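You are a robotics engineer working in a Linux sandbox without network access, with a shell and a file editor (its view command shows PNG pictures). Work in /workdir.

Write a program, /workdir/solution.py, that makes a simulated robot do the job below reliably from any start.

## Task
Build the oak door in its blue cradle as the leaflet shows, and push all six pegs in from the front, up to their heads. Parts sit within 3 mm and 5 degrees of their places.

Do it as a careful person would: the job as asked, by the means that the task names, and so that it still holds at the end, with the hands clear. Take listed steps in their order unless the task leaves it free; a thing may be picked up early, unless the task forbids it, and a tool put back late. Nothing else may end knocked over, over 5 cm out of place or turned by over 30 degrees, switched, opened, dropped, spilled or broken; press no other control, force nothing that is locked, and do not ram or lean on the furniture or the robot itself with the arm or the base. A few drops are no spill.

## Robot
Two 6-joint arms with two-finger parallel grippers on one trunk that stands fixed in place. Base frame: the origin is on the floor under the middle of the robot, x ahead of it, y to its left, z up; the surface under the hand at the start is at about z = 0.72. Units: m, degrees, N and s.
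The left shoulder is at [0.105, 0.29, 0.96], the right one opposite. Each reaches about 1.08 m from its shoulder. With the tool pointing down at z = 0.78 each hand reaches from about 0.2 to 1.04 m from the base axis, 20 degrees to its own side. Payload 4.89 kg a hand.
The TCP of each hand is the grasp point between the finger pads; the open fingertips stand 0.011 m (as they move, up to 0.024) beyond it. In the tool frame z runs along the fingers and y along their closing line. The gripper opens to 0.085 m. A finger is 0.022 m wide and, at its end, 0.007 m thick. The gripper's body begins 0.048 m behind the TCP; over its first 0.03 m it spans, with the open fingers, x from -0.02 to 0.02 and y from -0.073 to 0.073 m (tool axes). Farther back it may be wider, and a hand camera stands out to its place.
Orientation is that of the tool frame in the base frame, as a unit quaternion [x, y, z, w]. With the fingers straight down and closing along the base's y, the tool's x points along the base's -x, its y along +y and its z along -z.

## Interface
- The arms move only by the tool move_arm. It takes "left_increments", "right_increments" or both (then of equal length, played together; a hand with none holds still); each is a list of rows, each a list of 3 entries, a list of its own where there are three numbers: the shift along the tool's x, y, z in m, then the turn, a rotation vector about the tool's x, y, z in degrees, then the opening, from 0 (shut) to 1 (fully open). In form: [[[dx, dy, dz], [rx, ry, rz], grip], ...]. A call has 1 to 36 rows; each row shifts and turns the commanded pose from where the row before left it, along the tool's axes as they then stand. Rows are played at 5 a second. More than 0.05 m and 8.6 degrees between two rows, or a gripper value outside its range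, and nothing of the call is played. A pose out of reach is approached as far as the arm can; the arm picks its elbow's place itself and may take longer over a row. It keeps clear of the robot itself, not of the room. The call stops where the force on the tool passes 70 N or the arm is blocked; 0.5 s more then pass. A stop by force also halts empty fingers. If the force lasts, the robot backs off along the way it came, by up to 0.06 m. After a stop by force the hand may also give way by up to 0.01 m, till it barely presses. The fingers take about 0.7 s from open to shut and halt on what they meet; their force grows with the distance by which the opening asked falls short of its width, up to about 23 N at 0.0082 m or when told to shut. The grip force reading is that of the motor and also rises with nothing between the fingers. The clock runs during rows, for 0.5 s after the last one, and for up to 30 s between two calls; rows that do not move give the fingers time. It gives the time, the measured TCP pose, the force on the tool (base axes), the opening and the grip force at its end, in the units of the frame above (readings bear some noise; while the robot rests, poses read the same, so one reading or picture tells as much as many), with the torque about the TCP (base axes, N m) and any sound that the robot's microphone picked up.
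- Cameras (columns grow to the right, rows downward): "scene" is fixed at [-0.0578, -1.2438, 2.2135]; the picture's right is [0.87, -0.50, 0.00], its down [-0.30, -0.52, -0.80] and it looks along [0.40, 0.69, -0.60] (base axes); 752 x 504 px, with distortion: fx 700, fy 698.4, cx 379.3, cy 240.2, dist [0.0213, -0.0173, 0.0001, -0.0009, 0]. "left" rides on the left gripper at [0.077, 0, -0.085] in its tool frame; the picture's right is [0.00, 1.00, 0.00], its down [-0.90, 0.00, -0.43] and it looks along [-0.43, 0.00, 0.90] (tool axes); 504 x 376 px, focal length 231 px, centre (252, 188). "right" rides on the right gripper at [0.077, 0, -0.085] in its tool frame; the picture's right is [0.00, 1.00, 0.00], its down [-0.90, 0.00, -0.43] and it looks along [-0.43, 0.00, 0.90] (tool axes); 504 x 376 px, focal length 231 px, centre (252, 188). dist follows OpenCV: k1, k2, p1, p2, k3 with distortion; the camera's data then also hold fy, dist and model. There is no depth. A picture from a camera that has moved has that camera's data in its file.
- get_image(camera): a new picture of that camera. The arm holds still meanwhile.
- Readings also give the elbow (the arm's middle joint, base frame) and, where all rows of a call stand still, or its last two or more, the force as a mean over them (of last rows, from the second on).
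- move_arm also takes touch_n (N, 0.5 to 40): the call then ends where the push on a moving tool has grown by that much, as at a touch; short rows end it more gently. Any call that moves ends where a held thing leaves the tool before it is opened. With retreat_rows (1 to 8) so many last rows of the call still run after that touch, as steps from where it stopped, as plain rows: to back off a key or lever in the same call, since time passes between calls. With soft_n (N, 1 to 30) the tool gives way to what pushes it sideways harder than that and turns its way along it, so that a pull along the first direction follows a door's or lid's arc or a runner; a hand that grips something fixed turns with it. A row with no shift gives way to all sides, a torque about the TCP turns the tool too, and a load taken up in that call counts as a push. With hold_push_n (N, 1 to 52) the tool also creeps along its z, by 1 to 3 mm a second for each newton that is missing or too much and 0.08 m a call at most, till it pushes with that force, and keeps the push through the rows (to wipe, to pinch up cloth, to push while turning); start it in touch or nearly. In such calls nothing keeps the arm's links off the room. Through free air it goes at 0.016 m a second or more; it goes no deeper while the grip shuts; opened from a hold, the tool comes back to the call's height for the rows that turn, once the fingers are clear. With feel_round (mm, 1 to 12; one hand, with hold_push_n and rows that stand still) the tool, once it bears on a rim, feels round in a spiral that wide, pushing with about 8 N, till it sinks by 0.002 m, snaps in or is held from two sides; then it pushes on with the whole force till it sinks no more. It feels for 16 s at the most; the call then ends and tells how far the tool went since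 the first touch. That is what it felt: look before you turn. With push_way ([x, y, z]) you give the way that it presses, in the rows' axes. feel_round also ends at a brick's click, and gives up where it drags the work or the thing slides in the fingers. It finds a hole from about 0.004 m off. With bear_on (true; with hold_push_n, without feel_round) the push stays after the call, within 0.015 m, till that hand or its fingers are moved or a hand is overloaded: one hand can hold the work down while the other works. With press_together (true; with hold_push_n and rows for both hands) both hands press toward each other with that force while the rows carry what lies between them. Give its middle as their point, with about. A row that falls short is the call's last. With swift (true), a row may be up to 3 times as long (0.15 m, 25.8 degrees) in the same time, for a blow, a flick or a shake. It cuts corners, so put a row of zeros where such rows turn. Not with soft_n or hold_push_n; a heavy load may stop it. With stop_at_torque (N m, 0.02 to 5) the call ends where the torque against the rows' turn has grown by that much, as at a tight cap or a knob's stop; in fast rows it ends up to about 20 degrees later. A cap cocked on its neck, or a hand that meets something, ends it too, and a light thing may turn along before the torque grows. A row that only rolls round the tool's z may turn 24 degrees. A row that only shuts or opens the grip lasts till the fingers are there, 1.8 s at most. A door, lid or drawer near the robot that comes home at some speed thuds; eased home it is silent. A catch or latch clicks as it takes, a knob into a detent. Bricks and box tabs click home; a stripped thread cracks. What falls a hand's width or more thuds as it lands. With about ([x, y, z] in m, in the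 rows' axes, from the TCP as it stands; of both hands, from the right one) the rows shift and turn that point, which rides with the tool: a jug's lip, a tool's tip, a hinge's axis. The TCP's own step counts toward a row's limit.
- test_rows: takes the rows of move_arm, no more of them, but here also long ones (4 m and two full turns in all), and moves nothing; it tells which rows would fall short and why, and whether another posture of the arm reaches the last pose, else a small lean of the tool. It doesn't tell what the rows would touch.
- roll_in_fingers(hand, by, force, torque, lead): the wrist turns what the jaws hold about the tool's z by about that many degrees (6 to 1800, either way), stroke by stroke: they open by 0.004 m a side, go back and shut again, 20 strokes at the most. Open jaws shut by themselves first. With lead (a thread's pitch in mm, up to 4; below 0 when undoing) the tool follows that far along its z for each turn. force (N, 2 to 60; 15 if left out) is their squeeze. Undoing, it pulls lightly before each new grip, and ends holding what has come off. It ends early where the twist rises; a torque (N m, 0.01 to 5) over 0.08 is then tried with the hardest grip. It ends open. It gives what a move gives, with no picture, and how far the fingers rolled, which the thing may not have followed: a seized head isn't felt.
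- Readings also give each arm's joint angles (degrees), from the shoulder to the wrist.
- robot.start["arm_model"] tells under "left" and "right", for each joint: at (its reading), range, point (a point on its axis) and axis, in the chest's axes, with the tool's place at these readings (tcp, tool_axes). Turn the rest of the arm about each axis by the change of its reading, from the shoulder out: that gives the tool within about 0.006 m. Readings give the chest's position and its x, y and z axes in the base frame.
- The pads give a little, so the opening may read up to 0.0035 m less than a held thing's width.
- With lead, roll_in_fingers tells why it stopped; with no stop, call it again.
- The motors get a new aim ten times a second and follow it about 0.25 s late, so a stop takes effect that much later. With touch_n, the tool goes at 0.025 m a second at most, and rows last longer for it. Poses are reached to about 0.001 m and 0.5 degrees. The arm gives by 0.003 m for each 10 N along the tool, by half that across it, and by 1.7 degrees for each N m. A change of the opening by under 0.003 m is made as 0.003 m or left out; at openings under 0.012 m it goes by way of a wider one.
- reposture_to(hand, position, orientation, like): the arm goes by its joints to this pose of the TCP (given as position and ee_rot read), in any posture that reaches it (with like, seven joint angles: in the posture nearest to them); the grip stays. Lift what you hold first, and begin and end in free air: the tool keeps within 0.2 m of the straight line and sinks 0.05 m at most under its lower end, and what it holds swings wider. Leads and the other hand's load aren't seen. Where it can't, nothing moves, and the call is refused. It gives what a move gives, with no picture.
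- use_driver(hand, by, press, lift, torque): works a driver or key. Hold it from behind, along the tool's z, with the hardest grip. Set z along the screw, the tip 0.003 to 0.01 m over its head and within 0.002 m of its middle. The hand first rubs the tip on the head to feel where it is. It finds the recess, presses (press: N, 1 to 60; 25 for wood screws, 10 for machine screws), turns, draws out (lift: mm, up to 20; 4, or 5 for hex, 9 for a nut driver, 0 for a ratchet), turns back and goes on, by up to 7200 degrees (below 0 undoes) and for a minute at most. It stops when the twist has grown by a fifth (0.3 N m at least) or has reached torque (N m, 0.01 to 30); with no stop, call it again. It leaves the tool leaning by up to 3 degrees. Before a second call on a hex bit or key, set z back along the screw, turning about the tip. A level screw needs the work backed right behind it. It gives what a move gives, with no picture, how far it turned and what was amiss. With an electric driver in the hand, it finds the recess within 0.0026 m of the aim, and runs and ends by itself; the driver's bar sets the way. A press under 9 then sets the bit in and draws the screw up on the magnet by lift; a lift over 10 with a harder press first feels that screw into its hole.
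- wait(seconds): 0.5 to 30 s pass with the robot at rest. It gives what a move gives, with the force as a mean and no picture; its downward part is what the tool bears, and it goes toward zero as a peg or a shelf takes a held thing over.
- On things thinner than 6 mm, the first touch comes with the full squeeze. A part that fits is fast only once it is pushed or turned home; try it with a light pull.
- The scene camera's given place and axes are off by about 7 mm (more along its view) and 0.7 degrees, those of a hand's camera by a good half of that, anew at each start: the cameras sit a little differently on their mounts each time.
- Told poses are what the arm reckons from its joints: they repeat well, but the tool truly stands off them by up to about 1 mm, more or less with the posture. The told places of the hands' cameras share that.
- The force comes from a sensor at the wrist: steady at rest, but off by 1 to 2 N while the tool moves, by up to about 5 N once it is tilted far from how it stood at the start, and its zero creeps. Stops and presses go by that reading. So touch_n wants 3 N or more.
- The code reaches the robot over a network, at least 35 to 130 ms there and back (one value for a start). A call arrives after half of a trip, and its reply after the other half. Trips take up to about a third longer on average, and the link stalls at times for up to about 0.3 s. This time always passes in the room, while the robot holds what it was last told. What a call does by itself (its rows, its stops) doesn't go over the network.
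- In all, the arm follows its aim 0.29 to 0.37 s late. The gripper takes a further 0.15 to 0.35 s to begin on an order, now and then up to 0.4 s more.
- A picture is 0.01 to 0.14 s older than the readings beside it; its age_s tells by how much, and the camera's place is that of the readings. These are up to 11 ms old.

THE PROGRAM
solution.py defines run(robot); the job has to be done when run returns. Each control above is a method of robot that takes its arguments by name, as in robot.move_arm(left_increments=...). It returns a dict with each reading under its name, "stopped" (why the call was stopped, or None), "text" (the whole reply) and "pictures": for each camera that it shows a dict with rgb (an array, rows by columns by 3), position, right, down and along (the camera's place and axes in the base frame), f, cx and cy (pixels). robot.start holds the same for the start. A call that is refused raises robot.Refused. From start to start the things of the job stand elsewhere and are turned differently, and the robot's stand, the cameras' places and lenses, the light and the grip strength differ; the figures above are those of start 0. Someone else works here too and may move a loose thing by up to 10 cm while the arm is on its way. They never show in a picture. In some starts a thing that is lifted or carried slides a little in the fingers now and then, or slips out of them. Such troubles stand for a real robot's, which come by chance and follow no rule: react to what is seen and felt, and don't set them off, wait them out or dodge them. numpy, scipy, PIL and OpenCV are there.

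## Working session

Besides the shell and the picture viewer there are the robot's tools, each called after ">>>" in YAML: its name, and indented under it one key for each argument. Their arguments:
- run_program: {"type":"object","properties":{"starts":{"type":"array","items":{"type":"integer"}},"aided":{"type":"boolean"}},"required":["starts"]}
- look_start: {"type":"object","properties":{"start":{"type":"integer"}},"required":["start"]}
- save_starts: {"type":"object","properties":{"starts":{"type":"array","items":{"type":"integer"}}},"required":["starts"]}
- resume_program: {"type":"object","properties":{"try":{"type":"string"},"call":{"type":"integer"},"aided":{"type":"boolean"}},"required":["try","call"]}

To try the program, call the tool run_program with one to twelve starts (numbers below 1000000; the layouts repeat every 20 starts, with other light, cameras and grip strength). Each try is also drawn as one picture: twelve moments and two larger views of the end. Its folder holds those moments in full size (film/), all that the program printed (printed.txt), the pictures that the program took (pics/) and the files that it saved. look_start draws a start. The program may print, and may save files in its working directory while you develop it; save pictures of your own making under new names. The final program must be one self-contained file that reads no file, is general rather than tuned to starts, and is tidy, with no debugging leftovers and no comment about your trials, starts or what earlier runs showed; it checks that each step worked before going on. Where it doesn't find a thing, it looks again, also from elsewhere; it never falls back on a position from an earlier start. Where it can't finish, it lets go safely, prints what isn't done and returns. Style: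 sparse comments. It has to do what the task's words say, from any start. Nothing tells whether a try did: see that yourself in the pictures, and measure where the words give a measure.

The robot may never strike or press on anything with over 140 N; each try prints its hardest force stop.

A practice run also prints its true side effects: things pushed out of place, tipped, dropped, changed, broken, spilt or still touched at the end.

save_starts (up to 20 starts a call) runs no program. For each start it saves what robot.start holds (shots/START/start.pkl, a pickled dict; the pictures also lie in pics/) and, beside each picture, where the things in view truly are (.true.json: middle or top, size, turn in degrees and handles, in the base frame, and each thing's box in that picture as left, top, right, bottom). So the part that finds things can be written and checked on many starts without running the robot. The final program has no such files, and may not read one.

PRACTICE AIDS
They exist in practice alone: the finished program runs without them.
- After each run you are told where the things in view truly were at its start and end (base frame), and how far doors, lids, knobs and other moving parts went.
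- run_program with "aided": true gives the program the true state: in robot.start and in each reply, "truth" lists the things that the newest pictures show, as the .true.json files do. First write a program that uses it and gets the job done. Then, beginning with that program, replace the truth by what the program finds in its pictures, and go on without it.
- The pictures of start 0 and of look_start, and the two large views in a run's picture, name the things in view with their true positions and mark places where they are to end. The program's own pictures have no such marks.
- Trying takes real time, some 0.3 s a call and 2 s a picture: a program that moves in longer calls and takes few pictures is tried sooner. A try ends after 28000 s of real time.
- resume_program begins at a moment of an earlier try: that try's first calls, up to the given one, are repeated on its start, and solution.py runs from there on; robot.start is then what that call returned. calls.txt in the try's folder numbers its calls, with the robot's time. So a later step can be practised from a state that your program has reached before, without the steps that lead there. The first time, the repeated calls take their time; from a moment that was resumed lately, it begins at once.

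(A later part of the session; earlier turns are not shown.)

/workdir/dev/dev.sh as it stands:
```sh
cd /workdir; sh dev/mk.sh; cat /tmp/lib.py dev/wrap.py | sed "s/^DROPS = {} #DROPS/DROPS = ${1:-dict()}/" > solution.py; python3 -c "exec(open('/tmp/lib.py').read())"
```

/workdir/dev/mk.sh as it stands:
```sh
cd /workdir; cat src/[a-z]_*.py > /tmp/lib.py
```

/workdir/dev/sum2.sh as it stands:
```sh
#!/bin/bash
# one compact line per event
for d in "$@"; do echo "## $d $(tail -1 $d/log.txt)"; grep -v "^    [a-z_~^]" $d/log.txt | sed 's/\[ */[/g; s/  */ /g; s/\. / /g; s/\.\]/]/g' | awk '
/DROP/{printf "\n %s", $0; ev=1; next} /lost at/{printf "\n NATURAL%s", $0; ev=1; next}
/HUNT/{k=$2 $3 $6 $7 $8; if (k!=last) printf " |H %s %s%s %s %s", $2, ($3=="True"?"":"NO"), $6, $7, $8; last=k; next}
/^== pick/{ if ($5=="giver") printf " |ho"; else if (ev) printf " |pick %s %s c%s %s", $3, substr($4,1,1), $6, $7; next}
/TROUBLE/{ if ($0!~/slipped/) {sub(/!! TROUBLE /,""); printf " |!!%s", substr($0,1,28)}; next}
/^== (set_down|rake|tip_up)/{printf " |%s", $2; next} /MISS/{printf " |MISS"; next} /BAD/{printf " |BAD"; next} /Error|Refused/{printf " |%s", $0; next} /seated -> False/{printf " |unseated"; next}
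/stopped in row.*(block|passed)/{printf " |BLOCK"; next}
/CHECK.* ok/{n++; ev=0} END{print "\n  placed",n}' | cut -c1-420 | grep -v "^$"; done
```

>>> run_program:
  starts: [120,121,122,123,124,125,126,133,135,136]
  aided: true

```text
start 120: the program ran to its end; ended at 1242 s after 516 calls; force stops 0; side effects: none; picture: runs/031_start120/film.png
truly, at the start (base frame, m): grooved door stile middle [0.76, 0.354, 0.742], turned -92.0 degrees; grooved door stile middle [0.683, 0.317, 0.742], turned -91.0 degrees; end door rail middle [0.71, 0.64, 0.823], turned -90.0 degrees; centre door rail middle [0.91, 0.64, 0.823], turned -90.0 degrees; end door rail middle [0.81, 0.64, 0.823], turned -90.0 degrees; raised door panel middle [0.84, 0.03, 0.798], turned -90.0 degrees; raised door panel middle [0.92, 0.03, 0.798], turned -90.0 degrees; square headed peg middle [0.741, 0.115, 0.753], turned -90.0 degrees; square headed peg middle [0.741, 0.077, 0.753], turned -90.0 degrees; square headed peg middle [0.741, 0.039, 0.753], turned -90.0 degrees; square headed peg middle [0.741, 0.001, 0.753], turned -90.0 degrees; square headed peg middle [0.741, -0.037, 0.753], turned -90.0 degrees; square headed peg middle [0.741, -0.075, 0.753], turned -90.0 degrees
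truly, at the end (base frame, m): grooved door stile middle [0.89, 0.35, 0.792], turned -90.0 degrees; grooved door stile middle [0.89, 0.35, 0.967], turned -90.0 degrees; end door rail middle [0.89, 0.508, 0.88], turned -90.0 degrees; centre door rail middle [0.89, 0.35, 0.88], turned 90.0 degrees; end door rail middle [0.89, 0.193, 0.88], turned 90.0 degrees; raised door panel middle [0.89, 0.43, 0.879], turned 90.0 degrees; raised door panel middle [0.89, 0.271, 0.879], turned -90.0 degrees; square headed peg middle [0.882, 0.508, 0.798], turned -91.0 degrees; square headed peg middle [0.882, 0.35, 0.798], turned -90.0 degrees; square headed peg middle [0.882, 0.192, 0.798], turned -90.0 degrees; square headed peg middle [0.882, 0.508, 0.962], turned -90.0 degrees; square headed peg middle [0.882, 0.35, 0.962], turned -91.0 degrees; square headed peg middle [0.882, 0.192, 0.962], turned 20.0 degrees
The door is built and all six pegs are in.

start 121: the program ran to its end; ended at 1866 s after 805 calls; force stops 0; side effects: none; picture: runs/031_start121/film.png
truly, at the start (base frame, m): grooved door stile middle [0.738, 0.156, 0.742], turned -104.0 degrees; grooved door stile middle [0.619, 0.093, 0.742], turned -101.0 degrees; end door rail middle [0.66, 0.39, 0.823], turned -90.0 degrees; centre door rail middle [0.86, 0.39, 0.823], turned -90.0 degrees; end door rail middle [0.76, 0.39, 0.823], turned -90.0 degrees; raised door panel middle [0.79, -0.22, 0.798], turned -90.0 degrees; raised door panel middle [0.87, -0.22, 0.798], turned -90.0 degrees; square headed peg middle [0.691, -0.135, 0.753], turned -90.0 degrees; square headed peg middle [0.691, -0.173, 0.753], turned -90.0 degrees; square headed peg middle [0.691, -0.211,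 0.753], turned -90.0 degrees; square headed peg middle [0.691, -0.249, 0.753], turned -90.0 degrees; square headed peg middle [0.691, -0.287, 0.753], turned -90.0 degrees; square headed peg middle [0.691, -0.325, 0.753], turned -90.0 degrees
truly, at the end (base frame, m): grooved door stile middle [0.84, 0.1, 0.792], turned -90.0 degrees; grooved door stile middle [0.84, 0.101, 0.967], turned 90.0 degrees; end door rail middle [0.84, 0.258, 0.88], turned -90.0 degrees; centre door rail middle [0.84, 0.1, 0.88], turned -90.0 degrees; end door rail middle [0.84, -0.057, 0.88], turned 90.0 degrees; raised door panel middle [0.84, 0.179, 0.879], turned -90.0 degrees; raised door panel middle [0.84, 0.023, 0.879], turned -90.0 degrees; square headed peg middle [0.832, 0.257, 0.798], turned -89.0 degrees; square headed peg middle [0.832, 0.1, 0.798], turned -91.0 degrees; square headed peg middle [0.832, -0.058, 0.798], turned -102.0 degrees; square headed peg middle [0.832, 0.259, 0.962], turned 103.0 degrees; square headed peg middle [0.832, 0.101, 0.962], turned -90.0 degrees; square headed peg middle [0.832, -0.057, 0.962], turned -90.0 degrees
The door is built and all six pegs are in.

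start 122: the program ran to its end; ended at 694 s after 364 calls; force stops 0; side effects: none; picture: runs/031_start122/film.png
truly, at the start (base frame, m): grooved door stile middle [0.716, 0.345, 0.742], turned -97.0 degrees; grooved door stile middle [0.625, 0.341, 0.742], turned -100.0 degrees; end door rail middle [0.66, 0.59, 0.823], turned -90.0 degrees; centre door rail middle [0.86, 0.59, 0.823], turned -90.0 degrees; end door rail middle [0.76, 0.59, 0.823], turned -90.0 degrees; raised door panel middle [0.79, -0.02, 0.798], turned -90.0 degrees; raised door panel middle [0.87, -0.02, 0.798], turned -90.0 degrees; square headed peg middle [0.691, 0.065, 0.753], turned -90.0 degrees; square headed peg middle [0.691, 0.027, 0.753], turned -90.0 degrees; square headed peg middle [0.691, -0.011, 0.753], turned -90.0 degrees; square headed peg middle [0.691, -0.049, 0.753], turned -90.0 degrees; square headed peg middle [0.691, -0.087, 0.753], turned -90.0 degrees; square headed peg middle [0.691, -0.125, 0.753], turned -90.0 degrees
truly, at the end (base frame, m): grooved door stile middle [0.84, 0.3, 0.792], turned -90.0 degrees; grooved door stile middle [0.625, 0.341, 0.742], turned -100.0 degrees; end door rail middle [0.767, 0.336, 0.731], turned 179.0 degrees; centre door rail middle [0.84, 0.301, 0.88], turned -90.0 degrees; end door rail middle [0.84, 0.458, 0.88], turned -90.0 degrees; raised door panel middle [0.79, -0.02, 0.798], turned -90.0 degrees; raised door panel middle [0.87, -0.02, 0.798], turned -90.0 degrees; square headed peg middle [0.691, 0.065, 0.753], turned -90.0 degrees; square headed peg middle [0.691, 0.027, 0.753], turned -90.0 degrees; square headed peg middle [0.691, -0.011, 0.753], turned -90.0 degrees; square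 headed peg middle [0.691, -0.049, 0.753], turned -90.0 degrees; square headed peg middle [0.691, -0.087, 0.753], turned -90.0 degrees; square headed peg middle [0.691, -0.125, 0.753], turned -90.0 degrees
Stopped: no hand can take a part for the right rail
Not done: right rail, left panel, right panel, upper stile, lower left peg, lower centre peg, lower right peg, upper left peg, upper centre peg, upper right peg

start 123: the program ran to its end; ended at 1735 s after 712 calls; force stops 0; side effects: none; picture: runs/031_start123/film.png
truly, at the start (base frame, m): grooved door stile middle [0.799, 0.225, 0.742], turned -98.0 degrees; grooved door stile middle [0.707, 0.282, 0.742], turned -89.0 degrees; end door rail middle [0.71, 0.54, 0.823], turned -90.0 degrees; centre door rail middle [0.91, 0.54, 0.823], turned -90.0 degrees; end door rail middle [0.81, 0.54, 0.823], turned -90.0 degrees; raised door panel middle [0.84, -0.07, 0.798], turned -90.0 degrees; raised door panel middle [0.92, -0.07, 0.798], turned -90.0 degrees; square headed peg middle [0.741, 0.015, 0.753], turned -90.0 degrees; square headed peg middle [0.741, -0.023, 0.753], turned -90.0 degrees; square headed peg middle [0.741, -0.061, 0.753], turned -90.0 degrees; square headed peg middle [0.741, -0.099, 0.753], turned -90.0 degrees; square headed peg middle [0.741, -0.137, 0.753], turned -90.0 degrees; square headed peg middle [0.741, -0.175, 0.753], turned -90.0 degrees
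truly, at the end (base frame, m): grooved door stile middle [0.89, 0.25, 0.792], turned -90.0 degrees; grooved door stile middle [0.89, 0.249, 0.967], turned 90.0 degrees; end door rail middle [0.89, 0.407, 0.88], turned -90.0 degrees; centre door rail middle [0.89, 0.249, 0.88], turned -90.0 degrees; end door rail middle [0.89, 0.092, 0.88], turned 90.0 degrees; raised door panel middle [0.89, 0.328, 0.879], turned -90.0 degrees; raised door panel middle [0.89, 0.17, 0.879], turned -90.0 degrees; square headed peg middle [0.882, 0.407, 0.798], turned -90.0 degrees; square headed peg middle [0.882, 0.249, 0.798], turned -90.0 degrees; square headed peg middle [0.882, 0.092, 0.962], turned 77.0 degrees; square headed peg middle [0.882, 0.092, 0.798], turned -90.0 degrees; square headed peg middle [0.881, 0.407, 0.962], turned -91.0 degrees; square headed peg middle [0.882, 0.249, 0.962], turned -90.0 degrees
The door is built and all six pegs are in.

start 124: the program ran to its end; ended at 1960 s after 809 calls; force stops 0; side effects: none; picture: runs/031_start124/film.png
truly, at the start (base frame, m): grooved door stile middle [0.767, -0.119, 0.742], turned -91.0 degrees; grooved door stile middle [0.677, -0.142, 0.742], turned -85.0 degrees; end door rail middle [0.71, 0.14, 0.823], turned -90.0 degrees; centre door rail middle [0.91, 0.14, 0.823], turned -90.0 degrees; end door rail middle [0.81, 0.14, 0.823], turned -90.0 degrees; raised door panel middle [0.84, -0.47, 0.798], turned -90.0 degrees; raised door panel middle [0.92, -0.47, 0.798], turned -90.0 degrees; square headed peg middle [0.741, -0.385, 0.753], turned -90.0 degrees; square headed peg middle [0.741, -0.423, 0.753], turned -90.0 degrees; square headed peg middle [0.741, -0.461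, 0.753], turned -90.0 degrees; square headed peg middle [0.741, -0.499, 0.753], turned -90.0 degrees; square headed peg middle [0.741, -0.537, 0.753], turned -90.0 degrees; square headed peg middle [0.741, -0.575, 0.753], turned -90.0 degrees
truly, at the end (base frame, m): grooved door stile middle [0.89, -0.15, 0.792], turned -90.0 degrees; grooved door stile middle [0.89, -0.15, 0.967], turned -90.0 degrees; end door rail middle [0.89, 0.008, 0.88], turned -90.0 degrees; centre door rail middle [0.89, -0.15, 0.88], turned -90.0 degrees; end door rail middle [0.89, -0.308, 0.88], turned 90.0 degrees; raised door panel middle [0.89, -0.228, 0.879], turned -90.0 degrees; raised door panel middle [0.891, -0.07, 0.879], turned -90.0 degrees; square headed peg middle [0.796, 0.019, 0.725], turned -107.0 degrees; square headed peg middle [0.61, 0.016, 0.725], turned 90.0 degrees; square headed peg middle [0.741, -0.461, 0.753], turned -90.0 degrees; square headed peg middle [0.741, -0.499, 0.753], turned -90.0 degrees; square headed peg middle [0.741, -0.537, 0.753], turned -90.0 degrees; square headed peg middle [0.741, -0.575, 0.753], turned -90.0 degrees
Not done: lower left peg, lower centre peg, lower right peg, upper left peg, upper centre peg, upper right peg

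start 125: the program ran to its end; ended at 1505 s after 640 calls; force stops 0; side effects: none; picture: runs/031_start125/film.png
truly, at the start (base frame, m): grooved door stile middle [0.617, 0.467, 0.742], turned -91.0 degrees; grooved door stile middle [0.525, 0.415, 0.742], turned -75.0 degrees; end door rail middle [0.56, 0.69, 0.823], turned -90.0 degrees; centre door rail middle [0.76, 0.69, 0.823], turned -90.0 degrees; end door rail middle [0.66, 0.69, 0.823], turned -90.0 degrees; raised door panel middle [0.69, 0.08, 0.798], turned -90.0 degrees; raised door panel middle [0.77, 0.08, 0.798], turned -90.0 degrees; square headed peg middle [0.591, 0.165, 0.753], turned -90.0 degrees; square headed peg middle [0.591, 0.127, 0.753], turned -90.0 degrees; square headed peg middle [0.591, 0.089, 0.753], turned -90.0 degrees; square headed peg middle [0.591, 0.051, 0.753], turned -90.0 degrees; square headed peg middle [0.591, 0.013, 0.753], turned -90.0 degrees; square headed peg middle [0.591, -0.025, 0.753], turned -90.0 degrees
truly, at the end (base frame, m): grooved door stile middle [0.74, 0.401, 0.792], turned -90.0 degrees; grooved door stile middle [0.74, 0.4, 0.967], turned -90.0 degrees; end door rail middle [0.74, 0.558, 0.88], turned -90.0 degrees; centre door rail middle [0.74, 0.4, 0.88], turned 90.0 degrees; end door rail middle [0.74, 0.243, 0.88], turned 90.0 degrees; raised door panel middle [0.74, 0.48, 0.879], turned -90.0 degrees; raised door panel middle [0.74, 0.321, 0.879], turned -90.0 degrees; square headed peg middle [0.732, 0.558, 0.798], turned -89.0 degrees; square headed peg middle [0.732, 0.401, 0.798], turned -91.0 degrees; square headed peg middle [0.732, 0.401, 0.962], turned -91.0 degrees; square headed peg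 middle [0.732, 0.243, 0.798], turned -90.0 degrees; square headed peg middle [0.732, 0.243, 0.962], turned 90.0 degrees; square headed peg middle [0.732, 0.557, 0.962], turned -89.0 degrees
The door is built and all six pegs are in.

start 126: the program ran to its end; ended at 1437 s after 630 calls; force stops 0; side effects: none; picture: runs/031_start126/film.png
truly, at the start (base frame, m): grooved door stile middle [0.774, 0.196, 0.742], turned -93.0 degrees; grooved door stile middle [0.605, 0.212, 0.742], turned -95.0 degrees; end door rail middle [0.66, 0.49, 0.823], turned -90.0 degrees; centre door rail middle [0.86, 0.49, 0.823], turned -90.0 degrees; end door rail middle [0.76, 0.49, 0.823], turned -90.0 degrees; raised door panel middle [0.79, -0.12, 0.798], turned -90.0 degrees; raised door panel middle [0.87, -0.12, 0.798], turned -90.0 degrees; square headed peg middle [0.691, -0.035, 0.753], turned -90.0 degrees; square headed peg middle [0.691, -0.073, 0.753], turned -90.0 degrees; square headed peg middle [0.691, -0.111, 0.753], turned -90.0 degrees; square headed peg middle [0.691, -0.149, 0.753], turned -90.0 degrees; square headed peg middle [0.691, -0.187, 0.753], turned -90.0 degrees; square headed peg middle [0.691, -0.225, 0.753], turned -90.0 degrees; door leaflet middle [1.021, -0.105, 0.853], turned -98.0 degrees
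truly, at the end (base frame, m): grooved door stile middle [0.84, 0.2, 0.792], turned -90.0 degrees; grooved door stile middle [0.84, 0.2, 0.967], turned -90.0 degrees; end door rail middle [0.84, 0.357, 0.88], turned -90.0 degrees; centre door rail middle [0.84, 0.199, 0.88], turned -90.0 degrees; end door rail middle [0.84, 0.043, 0.88], turned 90.0 degrees; raised door panel middle [0.84, 0.277, 0.879], turned -90.0 degrees; raised door panel middle [0.84, 0.121, 0.879], turned -90.0 degrees; square headed peg middle [0.832, 0.357, 0.798], turned -109.0 degrees; square headed peg middle [0.832, 0.199, 0.798], turned -89.0 degrees; square headed peg middle [0.832, 0.043, 0.798], turned -91.0 degrees; square headed peg middle [0.832, 0.357, 0.962], turned -90.0 degrees; square headed peg middle [0.832, 0.199, 0.962], turned -90.0 degrees; square headed peg middle [0.832, 0.042, 0.962], turned -116.0 degrees
The door is built and all six pegs are in.

start 133: the program ran to its end; ended at 2355 s after 984 calls; force stops 0; side effects: door rail was dropped, not set down; door panel was dropped, not set down; picture: runs/031_start133/film.png
truly, at the start (base frame, m): grooved door stile middle [0.802, 0.097, 0.742], turned -88.0 degrees; grooved door stile middle [0.658, 0.15, 0.742], turned -113.0 degrees; end door rail middle [0.71, 0.44, 0.823], turned -90.0 degrees; centre door rail middle [0.91, 0.44, 0.823], turned -90.0 degrees; end door rail middle [0.81, 0.44, 0.823], turned -90.0 degrees; raised door panel middle [0.84, -0.17, 0.798], turned -90.0 degrees; raised door panel middle [0.92, -0.17, 0.798], turned -90.0 degrees; square headed peg middle [0.741, -0.085, 0.753], turned -90.0 degrees; square headed peg middle [0.741, -0.123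, 0.753], turned -90.0 degrees; square headed peg middle [0.741, -0.161, 0.753], turned -90.0 degrees; square headed peg middle [0.741, -0.199, 0.753], turned -90.0 degrees; square headed peg middle [0.741, -0.237, 0.753], turned -90.0 degrees; square headed peg middle [0.741, -0.275, 0.753], turned -90.0 degrees
truly, at the end (base frame, m): grooved door stile middle [0.89, 0.15, 0.792], turned -90.0 degrees; grooved door stile middle [0.89, 0.15, 0.967], turned 90.0 degrees; end door rail middle [0.89, 0.307, 0.88], turned -90.0 degrees; centre door rail middle [0.89, 0.15, 0.88], turned -90.0 degrees; end door rail middle [0.89, -0.008, 0.88], turned 90.0 degrees; raised door panel middle [0.89, 0.071, 0.879], turned 90.0 degrees; raised door panel middle [0.89, 0.228, 0.879], turned -90.0 degrees; square headed peg middle [0.882, 0.307, 0.798], turned 102.0 degrees; square headed peg middle [0.882, 0.149, 0.798], turned -90.0 degrees; square headed peg middle [0.882, -0.008, 0.798], turned -90.0 degrees; square headed peg middle [0.882, 0.307, 0.962], turned -88.0 degrees; square headed peg middle [0.882, 0.15, 0.962], turned -90.0 degrees; square headed peg middle [0.882, -0.008, 0.962], turned 90.0 degrees
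The door is built and all six pegs are in.

start 135: the program ran to its end; ended at 1122 s after 506 calls; force stops 0; side effects: none; picture: runs/031_start135/film.png
truly, at the start (base frame, m): grooved door stile middle [0.692, 0.166, 0.742], turned -87.0 degrees; grooved door stile middle [0.612, 0.164, 0.742], turned -84.0 degrees; end door rail middle [0.66, 0.39, 0.823], turned -90.0 degrees; centre door rail middle [0.86, 0.39, 0.823], turned -90.0 degrees; end door rail middle [0.76, 0.39, 0.823], turned -90.0 degrees; raised door panel middle [0.79, -0.22, 0.798], turned -90.0 degrees; raised door panel middle [0.87, -0.22, 0.798], turned -90.0 degrees; square headed peg middle [0.691, -0.135, 0.753], turned -90.0 degrees; square headed peg middle [0.691, -0.173, 0.753], turned -90.0 degrees; square headed peg middle [0.691, -0.211, 0.753], turned -90.0 degrees; square headed peg middle [0.691, -0.249, 0.753], turned -90.0 degrees; square headed peg middle [0.691, -0.287, 0.753], turned -90.0 degrees; square headed peg middle [0.691, -0.325, 0.753], turned -90.0 degrees
truly, at the end (base frame, m): grooved door stile middle [0.84, 0.101, 0.792], turned -90.0 degrees; grooved door stile middle [0.84, 0.1, 0.967], turned 90.0 degrees; end door rail middle [0.84, 0.258, 0.88], turned -90.0 degrees; centre door rail middle [0.84, 0.101, 0.88], turned -90.0 degrees; end door rail middle [0.84, -0.057, 0.88], turned 90.0 degrees; raised door panel middle [0.84, 0.18, 0.879], turned -90.0 degrees; raised door panel middle [0.84, 0.021, 0.879], turned 90.0 degrees; square headed peg middle [0.832, 0.258, 0.798], turned -90.0 degrees; square headed peg middle [0.832, 0.1, 0.798], turned -90.0 degrees; square headed peg middle [0.832, -0.057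, 0.798], turned -90.0 degrees; square headed peg middle [0.832, 0.258, 0.962], turned -90.0 degrees; square headed peg middle [0.832, 0.1, 0.962], turned -90.0 degrees; square headed peg middle [0.832, -0.057, 0.962], turned 90.0 degrees
The door is built and all six pegs are in.

start 136: the program ran to its end; ended at 1458 s after 615 calls; force stops 0; side effects: none; picture: runs/031_start136/film.png
truly, at the start (base frame, m): grooved door stile middle [0.744, 0.236, 0.742], turned -96.0 degrees; grooved door stile middle [0.672, 0.192, 0.742], turned -94.0 degrees; end door rail middle [0.66, 0.49, 0.823], turned -90.0 degrees; centre door rail middle [0.86, 0.49, 0.823], turned -90.0 degrees; end door rail middle [0.76, 0.49, 0.823], turned -90.0 degrees; raised door panel middle [0.79, -0.12, 0.798], turned -90.0 degrees; raised door panel middle [0.87, -0.12, 0.798], turned -90.0 degrees; square headed peg middle [0.691, -0.035, 0.753], turned -90.0 degrees; square headed peg middle [0.691, -0.073, 0.753], turned -90.0 degrees; square headed peg middle [0.691, -0.111, 0.753], turned -90.0 degrees; square headed peg middle [0.691, -0.149, 0.753], turned -90.0 degrees; square headed peg middle [0.691, -0.187, 0.753], turned -90.0 degrees; square headed peg middle [0.691, -0.225, 0.753], turned -90.0 degrees
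truly, at the end (base frame, m): grooved door stile middle [0.84, 0.201, 0.792], turned -90.0 degrees; grooved door stile middle [0.84, 0.2, 0.967], turned 90.0 degrees; end door rail middle [0.84, 0.358, 0.88], turned -90.0 degrees; centre door rail middle [0.84, 0.201, 0.88], turned -90.0 degrees; end door rail middle [0.84, 0.043, 0.88], turned 90.0 degrees; raised door panel middle [0.84, 0.123, 0.879], turned 90.0 degrees; raised door panel middle [0.84, 0.281, 0.879], turned -90.0 degrees; square headed peg middle [0.832, 0.358, 0.798], turned -89.0 degrees; square headed peg middle [0.832, 0.2, 0.798], turned -90.0 degrees; square headed peg middle [0.832, 0.043, 0.798], turned -91.0 degrees; square headed peg middle [0.832, 0.358, 0.962], turned -89.0 degrees; square headed peg middle [0.832, 0.201, 0.962], turned -91.0 degrees; square headed peg middle [0.832, 0.043, 0.962], turned -103.0 degrees
The door is built and all six pegs are in.
```

```bash
cd /workdir; sh dev/dev.sh; bash dev/sum2.sh runs/031_* | cut -c1-300
```

```text
## runs/031_start120 done real 888s
  DROP centre rail from [-107 15 210] |H centre [-123 163 23] |pick centre l c5.9 w22
  DROP upper stile from [-192 106 327] |H stile [-221 100 12] |pick stile l c0.0 w45 |ho |ho
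  DROP upper right peg from [-177 -380 83] |H peg [-169 -388 6] |pick peg r c5.9 w14 |set_down |pick peg l c8.6 w10
  placed 13
## runs/031_start121 done real 1318s
  DROP lower stile from [-104 33 95] |H stile [-104 33 23] |pick stile l c0.0 w22
 NATURAL #87 lost at [-111 1 150] None of 5  |H stile [-97 12 23] |pick stile l c0.7 w22
  DROP right rail from [-77 180 228] |H end [-227 189 12] |pick centre l c0.0 w45
 NATURAL #256 lost at [-171 -61 199] None of 18  |H end [-132 9 12] |pick end l c0.1 w45 |ho
  DROP left panel from [-95 -321 128] |H panel [-53 -314 34] |pick panel r c14.4 w14 |ho
  DROP lower left peg from [-170 158 30] |H peg [-173 161 6] |pick peg l c8.5 w10
  DROP lower right peg from [-185 -188 43] |H peg [-194 -177 6] |pick peg r c8.5 w10
  DROP upper left peg from [-181 -290 60] |H peg [-174 -276 6] |pick peg l c9.1 w10
 NATURAL #722 lost at [-207 -0 42] None of 15  |H peg [-172 -3 6] |pick peg l c8.5 w10
  placed 13
## runs/031_start122 done real 546s
  DROP left rail from [-78 160 214] |H end [-73 36 11] |pick end l c0.0 w45 |!!no hand can take a part for  |!!no hand can take a part for  |!!no hand can take a part for  |!!no hand can take a part for  |!!no hand can take a part for  |!!no hand can take a part for  |!!no hand can take a part for  
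  placed 3
## runs/031_start123 done real 1344s
 |!!the part isn't where it was |H stile [-92 -25 23] |ho
  DROP lower right peg from [-183 -290 48] |H peg [-170 -292 5] |pick peg r c2.7 w10 |!!the fingers didn't close on  |H peg [-171 -279 5] |!!the fingers didn't close on  |H peg [-166 -267 5] |!!the fingers didn't close on  |H peg [-161 -245 6] |!!the fingers didn't close on  |H peg [-160 -232 3] |!!
  placed 13
## runs/031_start124 done real 1300s
  DROP left panel from [-61 79 309] |H stile [-214 8 23] |H panel [-130 79 7] |pick panel r c7.8 w14 |tip_up |set_down |tip_up |ho |ho
  DROP right panel from [-32 -79 307] |H panel [-85 -88 45] |pick panel l c6.6 w13 |ho |ho |ho
  DROP lower left peg from [-86 158 79] |H peg [-95 169 5] |pick peg r c2.5 w10 |set_down |pick peg r c10.4 w10 |set_down |pick peg r c10.4 w10 |set_down |pick peg r c10.4 w10 |set_down |pick peg r c10.4 w10 |set_down |pick peg r c10.4 w10 |set_down |pick peg r c10.4 w10 |set_down |pick peg r c10.4 
  placed 7
## runs/031_start125 done real 1050s
  DROP centre rail from [-27 296 153] |H centre [-104 295 49] |pick centre l c2.5 w45
  DROP lower left peg from [-140 160 52] |H peg [-127 164 5] |pick peg l c8.7 w10 |!!the part isn't where it was |H peg [-199 220 5] |pick peg l c10.4 w10
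  DROP lower right peg from [-119 -157 69] |H peg [-110 -157 6] |pick peg l c2.5 w10
  DROP upper left peg from [-100 158 242] |H peg [-86 122 5] |pick peg l c2.7 w10 |set_down
  DROP upper right peg from [-147 -159 78] |H peg [-173 -163 6] |pick peg l c1.9 w10 |set_down |pick peg l c8.8 w10
  placed 13
## runs/031_start126 done real 1044s
  DROP centre rail from [-110 -0 213] |H centre [-140 129 11] |pick centre l c0.0 w45 |ho
  DROP right panel from [-111 -320 129] |H panel [-120 -351 48] |pick panel l c3.3 w14
  DROP lower left peg from [-166 51 49] |H peg [-164 69 5] |pick peg l c8.5 w10
  DROP lower right peg from [-170 -157 32] |H peg [-167 -149 5] |pick peg l c8.5 w10
 NATURAL #503 lost at [-207 -0 42] None of 13  |H peg [-182 0 5] |pick peg l c8.5 w10
 NATURAL #572 lost at [-146 -154 209] None of 11  |H peg [-228 -144 5] |pick peg l c8.5 w10
  placed 13
## runs/031_start133 done real 1674s
  DROP right rail from [-102 -125 228] |H end [-67 -139 64] |pick end l c4.1 w45
  DROP left panel from [-82 -9 266] |H panel [-135 -21 8] |pick panel r c0.5 w14 |ho |tip_up |set_down |tip_up |H panel [-117 -36 8] |tip_up |ho
  DROP right panel from [-151 -144 174] |H panel [-119 58 13] |rake |H panel [-146 32 8] |tip_up |H panel [-139 32 8] |tip_up |tip_up |tip_up |H panel [-119 73 8] |tip_up |ho |ho |!!the part isn't where it was |ho
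  DROP lower left peg from [-150 -83 59] |H peg [-141 -72 6] |pick peg l c8.5 w10
 NATURAL #762 lost at [-210 -175 53] None of 9  |H peg [-181 -174 6] |pick peg r c8.5 w10
  DROP upper right peg from [-47 -157 242] |H peg [-277 -163 6] |pick peg r c8.5 w10
 NATURAL #922 lost at [-258 -179 74] None of 11  |H peg [-278 -163 6] |pick peg r c8.7 w10
  placed 13
## runs/031_start135 done real 877s
  DROP right panel from [-33 -321 131]
 NATURAL #163 lost at [-107 -90 341] None of 15  |H panel [-169 -132 36] |pick panel l c7.5 w8
  DROP lower left peg from [-170 157 31] |H peg [-174 169 6] |pick peg l c8.5 w10
  DROP upper right peg from [-184 -287 173] |H peg [-192 -273 6] |pick peg r c2.4 w10 |set_down |pick peg r c8.6 w10
  placed 13
## runs/031_start136 done real 1094s
  DROP left panel from [-32 80 307] |H stile [-171 -9 23] |H panel [-92 66 43] |pick panel l c6.7 w8 |ho |ho
  DROP lower right peg from [-139 -156 54] |H peg [-130 -157 5] |pick peg l c8.5 w10
  DROP upper left peg from [-154 159 64] |H peg [-156 160 5] |pick peg l c8.5 w10
  DROP upper right peg from [-184 -308 164] |H peg [-202 -358 5] |pick peg r c1.9 w10
 NATURAL #556 lost at [-192 -353 54] None of 11  |H peg [-201 -358 5] |pick peg l c2.6 w10
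  placed 13
```

```bash
cd /workdir && cat runs/031_start133/printed.txt | tail -5; grep -n "thud\|click" runs/031_start133/log.txt | cut -c1-200; grep -c thud runs/031_start1*/log.txt; awk '/DROP right rail/{f=1} f{print; n++} /CHECK right rail/{exit}' runs/031_start133/log.txt | cut -c1-190 | sed -n '1,8p;28,80p'
```

```text
The door is built and all six pegs are in.
89:   #85 t196 l n6 at [-110.8 -157.7  266. ] err [ 1.7 -0.3 -0.4] 0.3° F [ 0.4 -0.2  0.4] w53.1   heard: thud
191:   #185 t412 l n11 at [-110.1   86.6  358.2] err [-0.1 -0.2  0.3] 0.4° F [ 0.6 -0.9  0.7] w22.4   heard: thud
866:   #878 t2095 r n3 at [ -74.4 -157.4  258.6] err [-0.3  0.5  0. ] 0.1° F [-0.3 -0.6 -0.6] w18.2   heard: thud
runs/031_start120/log.txt:2
runs/031_start121/log.txt:1
runs/031_start122/log.txt:1
runs/031_start123/log.txt:0
runs/031_start124/log.txt:2
runs/031_start125/log.txt:1
runs/031_start126/log.txt:1
runs/031_start133/log.txt:3
runs/031_start135/log.txt:1
runs/031_start136/log.txt:2
  DROP right rail from [-102. -125.  228.]
   #85 t196 l n6 at [-110.8 -157.7  266. ] err [ 1.7 -0.3 -0.4] 0.3° F [ 0.4 -0.2  0.4] w53.1   heard: thud
   #86 t197 l n5 at [-110.7 -157.6  265.9] err [ 1.8 -0.2 -0.5] 0.2° F [ 0.7 -0.5  0.7] w53.1  
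   #87 t200 l n4 at [-110.7 -157.6  265.9] err [ 1.8 -0.2 -0.5] 0.2° F [ 0.7 -0.5  0.6] w0.0  
!! TROUBLE the part slipped out of the fingers
== recover real 197s
== take_stock real 197s
   #88 t201 l n3 at [-108.6 -157.8  300. ] err [ 2.1 -0.2 -0. ] 0.0° F [ 0.6 -0.6  0.4] w0.0  
   #121 t275 r n14 at [ -95.3 -129.9  205. ] err [-0.7 -0.2 -0.3] 0.5° F [-0.2 -0.8 -1.3] w20.5  
== pick end left  cost 4.1 w45 z [ 0.17  0.01 -0.99] cam [-0.99  0.01 -0.17] real 254s
   #123 t283 r n21 at [-510.9 -587.6  390.2] err [-1.7  2.1 -1. ] 0.5° F [ 0.7 -0.6 -0.1] w20.5  
   #124 t288 l n22 at [ -33.4 -137.9  147.9] err [ 0.8  2.3 -2.2] 0.2° F [0.  0.6 0.4] w61.4  
  fit011 end [ -66.4 -139.2   62.6   76.    -1.3  162.9] moved [ 0.3 -0.3 -1.   0.   0.1  0. ] sup [[0.8, 57.76]]
   #126 t290 l n4 at [ -32.  -139.3  137.8] err [ 0.2  1.1 -0.3] 0.3° F [0.  0.7 1.5] w61.4  
   #127 t292 l n9 at [ -26.  -140.2  104.3] err [ 0.4 -0.1 -0.6] 0.3° F [0.5 0.  1.1] w61.4 {'touch_n': 8} 
   #128 t294 l n4 at [ -26.  -140.2  104.5] err [ 0.4 -0.1 -0.4] 0.3° F [ 0.3 -0.4  0.8] w44.8  
   #129 t297 l n11 at [ -26.2 -139.2  152.7] err [ 0.2  0.9 -0.2] 0.3° F [-0.1 -0.7 -1.1] w44.8 {'touch_n': 20} 
== place right rail left z [ 0.86 -0.   -0.5 ] cam [-0.5   0.   -0.86]
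   #130 t299 l n4 at [ -70.2 -138.9  152.5] err [-0.6  0.3 -0.2] 0.0° F [ 0.9 -0.3 -0.7] w44.8  
   #131 t302 l n10 at [-116.1 -157.   270.6] err [ 0.   0.4 -0.4] 0.2° F [ 1.1 -1.1 -1. ] w44.8  
   #132 t304 l n7 at [  -6.3 -157.1  271.6] err [-0.3  0.3  0.6] 0.1° F [ 0.5 -0.6 -0.1] w44.8  
   #133 t308 r n18 at [ -41.7 -299.5  253.2] err [-1.4 -0.2 -2.3] 0.5° F [-1.  -0.1 -1.4] w20.5  
  slid [0. 0. 0.] views 2
  fit012 end [  -0.1 -156.8  213.7    0.2   -0.1  179.8] moved [ 0.1  0.2  0.2 -0.1 -0.1 -0. ] sup [[0.76, 50.99], [0.64, 38.47]]
   #136 t310 l n3 at [  -4.9 -157.7  271.4] err [ 1.  -0.   0.6] 0.3° F [ 1.1 -1.2 -0.7] w44.8 {'touch_n': 6} 
   #137 t313 l n9 at [  -5.1 -157.9  253. ] err [ 0.8 -0.2  0.2] 0.3° F [ 1.  -0.8 -0.2] w44.8 {'touch_n': 6} 
   #138 t314 l n4 at [  -6.3 -157.6  260.5] err [ 0.2 -0.1 -0.1] 0.4° F [ 1.2 -1.7 -1.3] w44.8  
   #139 t316 l n5 at [  -6.  -157.4  252.6] err [ 0.5  0.1 -0. ] 0.5° F [ 1.2 -0.7 -0.8] w44.8 {'touch_n': 6} 
   #140 t318 l n5 at [  -5.6 -158.1  260.9] err [ 0.9 -0.4  0.1] 0.3° F [ 1.3 -0.6 -1.7] w44.8  
   #141 t319 l n5 at [  -5.3 -158.2  252.7] err [ 1.2 -0.5 -0.1] 0.3° F [ 1.2 -1.5 -0.6] w44.8 {'touch_n': 6} 
   #142 t324 l n18 at [  -5.6 -158.1  218.1] err [ 0.9 -0.4  3.2] 0.2° F [ 1.1 -1.1  0.4] w44.8 {'touch_n': 6} stopped in row 18 (left hand): the force on the tool changed by as much as was 
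  INSERT right rail ok goal [   0.4 -157.5  160.1] part [   0.8 -158.1  160.4]
== looks_seated real 287s
  slid [ 0.  0. -0.] views 2
  fit013 end [   0.7 -158.1  160.3   -0.5    0.2  179.7] moved [-0.1  0.1 -0.2 -0.   0.2 -0. ] sup [[0.76, 51.0], [0.58, 28.63]]
   looks_seated -> True
   #145 t326 l n4 at [  -5.6 -158.1  218.1] err [0. 0. 0.] 0.0° F [ 0.7 -1.   0.3] w61.1  
   #146 t328 l n7 at [ -44.7 -157.7  240.2] err [-0.1  0.1 -0.4] 0.0° F [ 1.6 -1.  -0.4] w61.1  
  fit014 end [   0.8 -158.2  160.5   -0.    -0.1  179.7] moved [ 0.5 -0.5 -0.3 -0.   0.  -0.3] sup [[0.78, 51.4], [0.67, 48.09]]
  CHECK right rail ok [-0.4  0.3  0.5 -0.   0.  -0.3]
```

View /workdir/runs/031_start133/film.png

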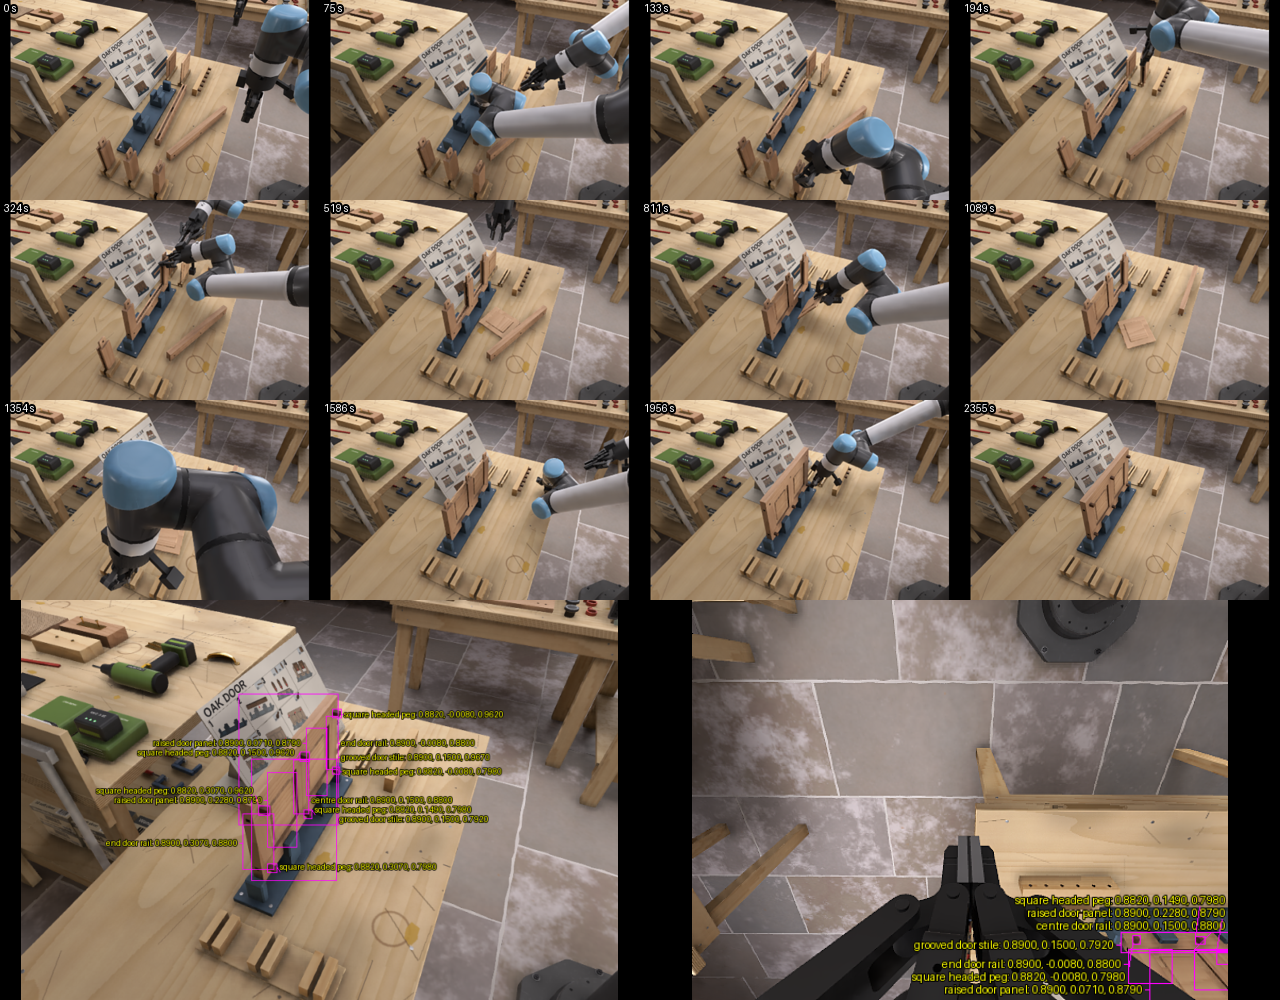

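```bash
cd /workdir && awk '/DROP lower right peg/{f=1} f&&/== pick/{g=1} g{print; n++} n>10{exit}' runs/031_start123/log.txt | cut -c1-190; bash dev/sum2.sh runs/031_start123 | tail -n +3 | cut -c 280-600;  grep -n "== pick\|HUNT\|  fit" runs/031_start123/log.txt | awk '/c?peg/' | sed -n '5,30p' | cut -c1-170; echo; awk '/DROP lower left peg/{f=1} f&&/== pick/{g=1} g{print; n++} n>44{exit}' runs/031_start124/log.txt | grep -v "^   #" | cut -c1-190
```

```text
== pick peg right  cost 2.7 w10 z [ 0.5   0.   -0.87] cam [-0.87 -0.   -0.5 ] real 692s
   #366 t844 r n5 at [-200.5 -349.5   87.4] err [-0.5 -0.4  0.3] 0.3° F [ 0.5  1.7 -0.8] w22.4  
  fit040 peg [-150.5 -348.8   32.7    0.    -4.     0.2] moved [-0.2  0.1 -0.3 -0.   0.  -0. ] sup [[0.67, 8.65]]
   #368 t846 r n4 at [-195.6 -348.    76.8] err [-0.1  1.  -0.2] 0.3° F [ 1.3  0.5 -0.1] w22.4  
   #369 t848 r n9 at [-178.6 -349.    48.2] err [ 0.1 -0.   0.4] 0.3° F [0.7 0.4 0. ] w22.4 {'touch_n': 8} 
   #370 t850 r n4 at [-178.6 -349.    48.2] err [ 0.1 -0.   0.4] 0.3° F [ 0.6  0.7 -0.1] w10.4  
   #371 t853 r n9 at [-216.2 -349.5   44.9] err [ 0.5 -0.6 -0.4] 0.3° F [ 0.7  0.8 -0.8] w10.4 {'touch_n': 20} 
== place lower right peg right z [ 0.44  0.   -0.9 ] cam [-0.9  -0.   -0.44]
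   #372 t855 r n8 at [-215.8 -219.4  105.3] err [ 0.2 -0.   0.1] 0.0° F [ 0.1  1.  -1.3] w10.4  
   #373 t857 r n6 at [-206.9 -157.4   42.9] err [0.  0.1 0.5] 0.4° F [ 0.8  1.2 -0.4] w10.4  
  trace041 score 4.22 [-179.4 -157.3   25.8    0.2    2.2    0. ] moved [ 0.5 -0.   0.1  0.   2.5  0. ]
peg [-160 -232 3] |!!the fingers didn't close on  |H peg [-158 -220 6] |set_down |!!the part isn't where it was |H peg [-282 -245 5]

346:== pick peg left  cost 2.7 w10 z [ 0.5   0.   -0.87] cam [-0.87 -0.   -0.5 ] real 572s
348:  fit039 peg [-149.5 -311.    32.7   -0.    -4.     0.1] moved [-0.1 -0.1 -0.1  0.   0.   0. ] sup [[0.75, 10.99]]
376:  HUNT peg True tour 4 [-170. -292.    5.] up [ 0.  1. -0.] sup 0.58 agree 0.72
383:== pick peg right  cost 2.7 w10 z [ 0.5   0.   -0.87] cam [-0.87 -0.   -0.5 ] real 692s
385:  fit040 peg [-150.5 -348.8   32.7    0.    -4.     0.2] moved [-0.2  0.1 -0.3 -0.   0.  -0. ] sup [[0.67, 8.65]]
410:== pick peg left  cost 2.9 w10 z [ 0.5   0.   -0.87] cam [-0.87 -0.   -0.5 ] real 715s
413:  fit043 peg [-149.2 -387.4   32.7    0.    -4.     0.1] moved [-0.1  0.2 -0.3 -0.   0.  -0. ] sup [[0.76, 10.8]]
438:== pick peg left  cost 3.0 w10 z [ 0.5   0.   -0.87] cam [-0.87  0.   -0.5 ] real 748s
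440:  fit046 peg [-149.3 -425.7   32.4    0.1   -4.    -0.1] moved [ 0.  -0.1 -0.1  0.   0.  -0. ] sup [[0.75, 10.89]]
467:== pick peg right  cost 7.6 w39 z [-0.  0. -1.] cam [-1.   -0.03  0.  ] real 789s
470:  fit049 peg [-170.4 -291.8    5.9   60.5   81.5   81.5] moved [ 0.9  0.2  0.4 -0.   0.   0. ] sup [[0.34, 8.5]]
494:  HUNT peg True tour 6 [-171. -279.    5.] up [ 0. -1.  0.] sup 0.60 agree 0.72
501:== pick peg right  cost 8.5 w39 z [ 0.17  0.04 -0.98] cam [-0.95 -0.25 -0.17] real 914s
503:  fit050 peg [-170.7 -278.7    5.6  -52.6  -90.4   90.4] moved [ 0.2  0.   0.1 -0.   0.  -0. ] sup [[0.41, 9.97]]
525:  HUNT peg True tour 8 [-166. -267.    5.] up [ 0.  1. -0.] sup 0.57 agree 0.78
532:== pick peg right  cost 8.8 w39 z [ 0.26  0.07 -0.96] cam [-0.96 -0.11 -0.27] real 1018s
534:  fit051 peg [-167.4 -266.3    5.3   54.3   79.6   89.4] moved [-0.2  0.3 -0.  -0.  -0.   0. ] sup [[0.39, 9.7]]
557:  HUNT peg True tour 10 [-161. -245.    6.] up [ 0. -1.  0.] sup 0.53 agree 0.50
564:== pick peg right  cost 10.1 w39 z [ 0.17  0.   -0.98] cam [0.98 0.02 0.17] real 1113s
566:  fit052 peg [-162.  -243.6    5.5  -60.7  -81.2   81.2] moved [ 0.1 -0.1 -0.  -0.   0.   0. ] sup [[0.42, 4.0]]
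589:  HUNT peg True tour 12 [-160. -232.    3.] up [0.16 0.84 0.52] sup 0.52 agree 0.50
596:== pick peg left  cost 8.0 w39 z [ 0.17 -0.03 -0.98] cam [-0.97  0.15 -0.17] real 1201s
599:  fit053 peg [-160.7 -232.2    5.7  -66.3  -73.7   73.7] moved [ 0.2 -0.2  0.1 -0.   0.  -0. ] sup [[0.49, 12.73]]
623:  HUNT peg True tour 14 [-158. -220.    6.] up [-0.04 -0.99 -0.1 ] sup 0.69 agree 0.60
630:== pick peg left  cost 8.7 w39 z [-0.  0. -1.] cam [-0.97  0.25  0.  ] real 1251s
633:  fit054 peg [-158.  -219.9    5.2  126.7  127.8    0. ] moved [ 0.3  0.8 -0.3 -0.   0.   0. ] sup [[0.57, 14.82]]

== pick peg right  cost 2.5 w10 z [ 0.5  -0.   -0.87] cam [-0.87 -0.   -0.5 ] real 849s
  fit040 peg [-149.4 -273.3   33.2   -0.1   -4.1    0.1] moved [ 0.1 -0.1  0.2  0.  -0.   0. ] sup [[0.72, 10.55]]
== place lower left peg right z [ 0.44 -0.   -0.9 ] cam [-0.9   0.   -0.44]
  trace041 score 3.70 [-180.7  157.5   29.     0.5   -8.9   -0. ] moved [ 0.5 -0.   2.4  0.1 -8.5 -0. ]
== set_down real 859s
== pick peg right  cost 10.4 w10 z [-0.44  0.   -0.9 ] cam [ 0.9  -0.   -0.44] real 871s
  fit042 peg [-280.2  165.4    5.3    0.1   -0.1  179.8] moved [-0.1  0.   0.3 -0.  -0.   0. ] sup [[0.75, 15.53]]
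== place lower left peg right z [ 0.44 -0.   -0.9 ] cam [-0.9   0.   -0.44]
  trace043 score 3.87 [-179.7  157.3   29.3   -0.1  -16.3   -0. ] moved [  0.2  -0.    3.9   0.1 -16.5  -0. ]
== set_down real 882s
== pick peg right  cost 10.4 w10 z [-0.44 -0.   -0.9 ] cam [ 0.9  -0.   -0.44] real 893s
  fit044 peg [-281.6  165.3    5.2    0.4    0.3  179.9] moved [ 0.   0.1  0.1 -0.  -0.   0.1] sup [[0.73, 15.07]]
== place lower left peg right z [ 0.44 -0.   -0.9 ] cam [-0.9   0.   -0.44]
```

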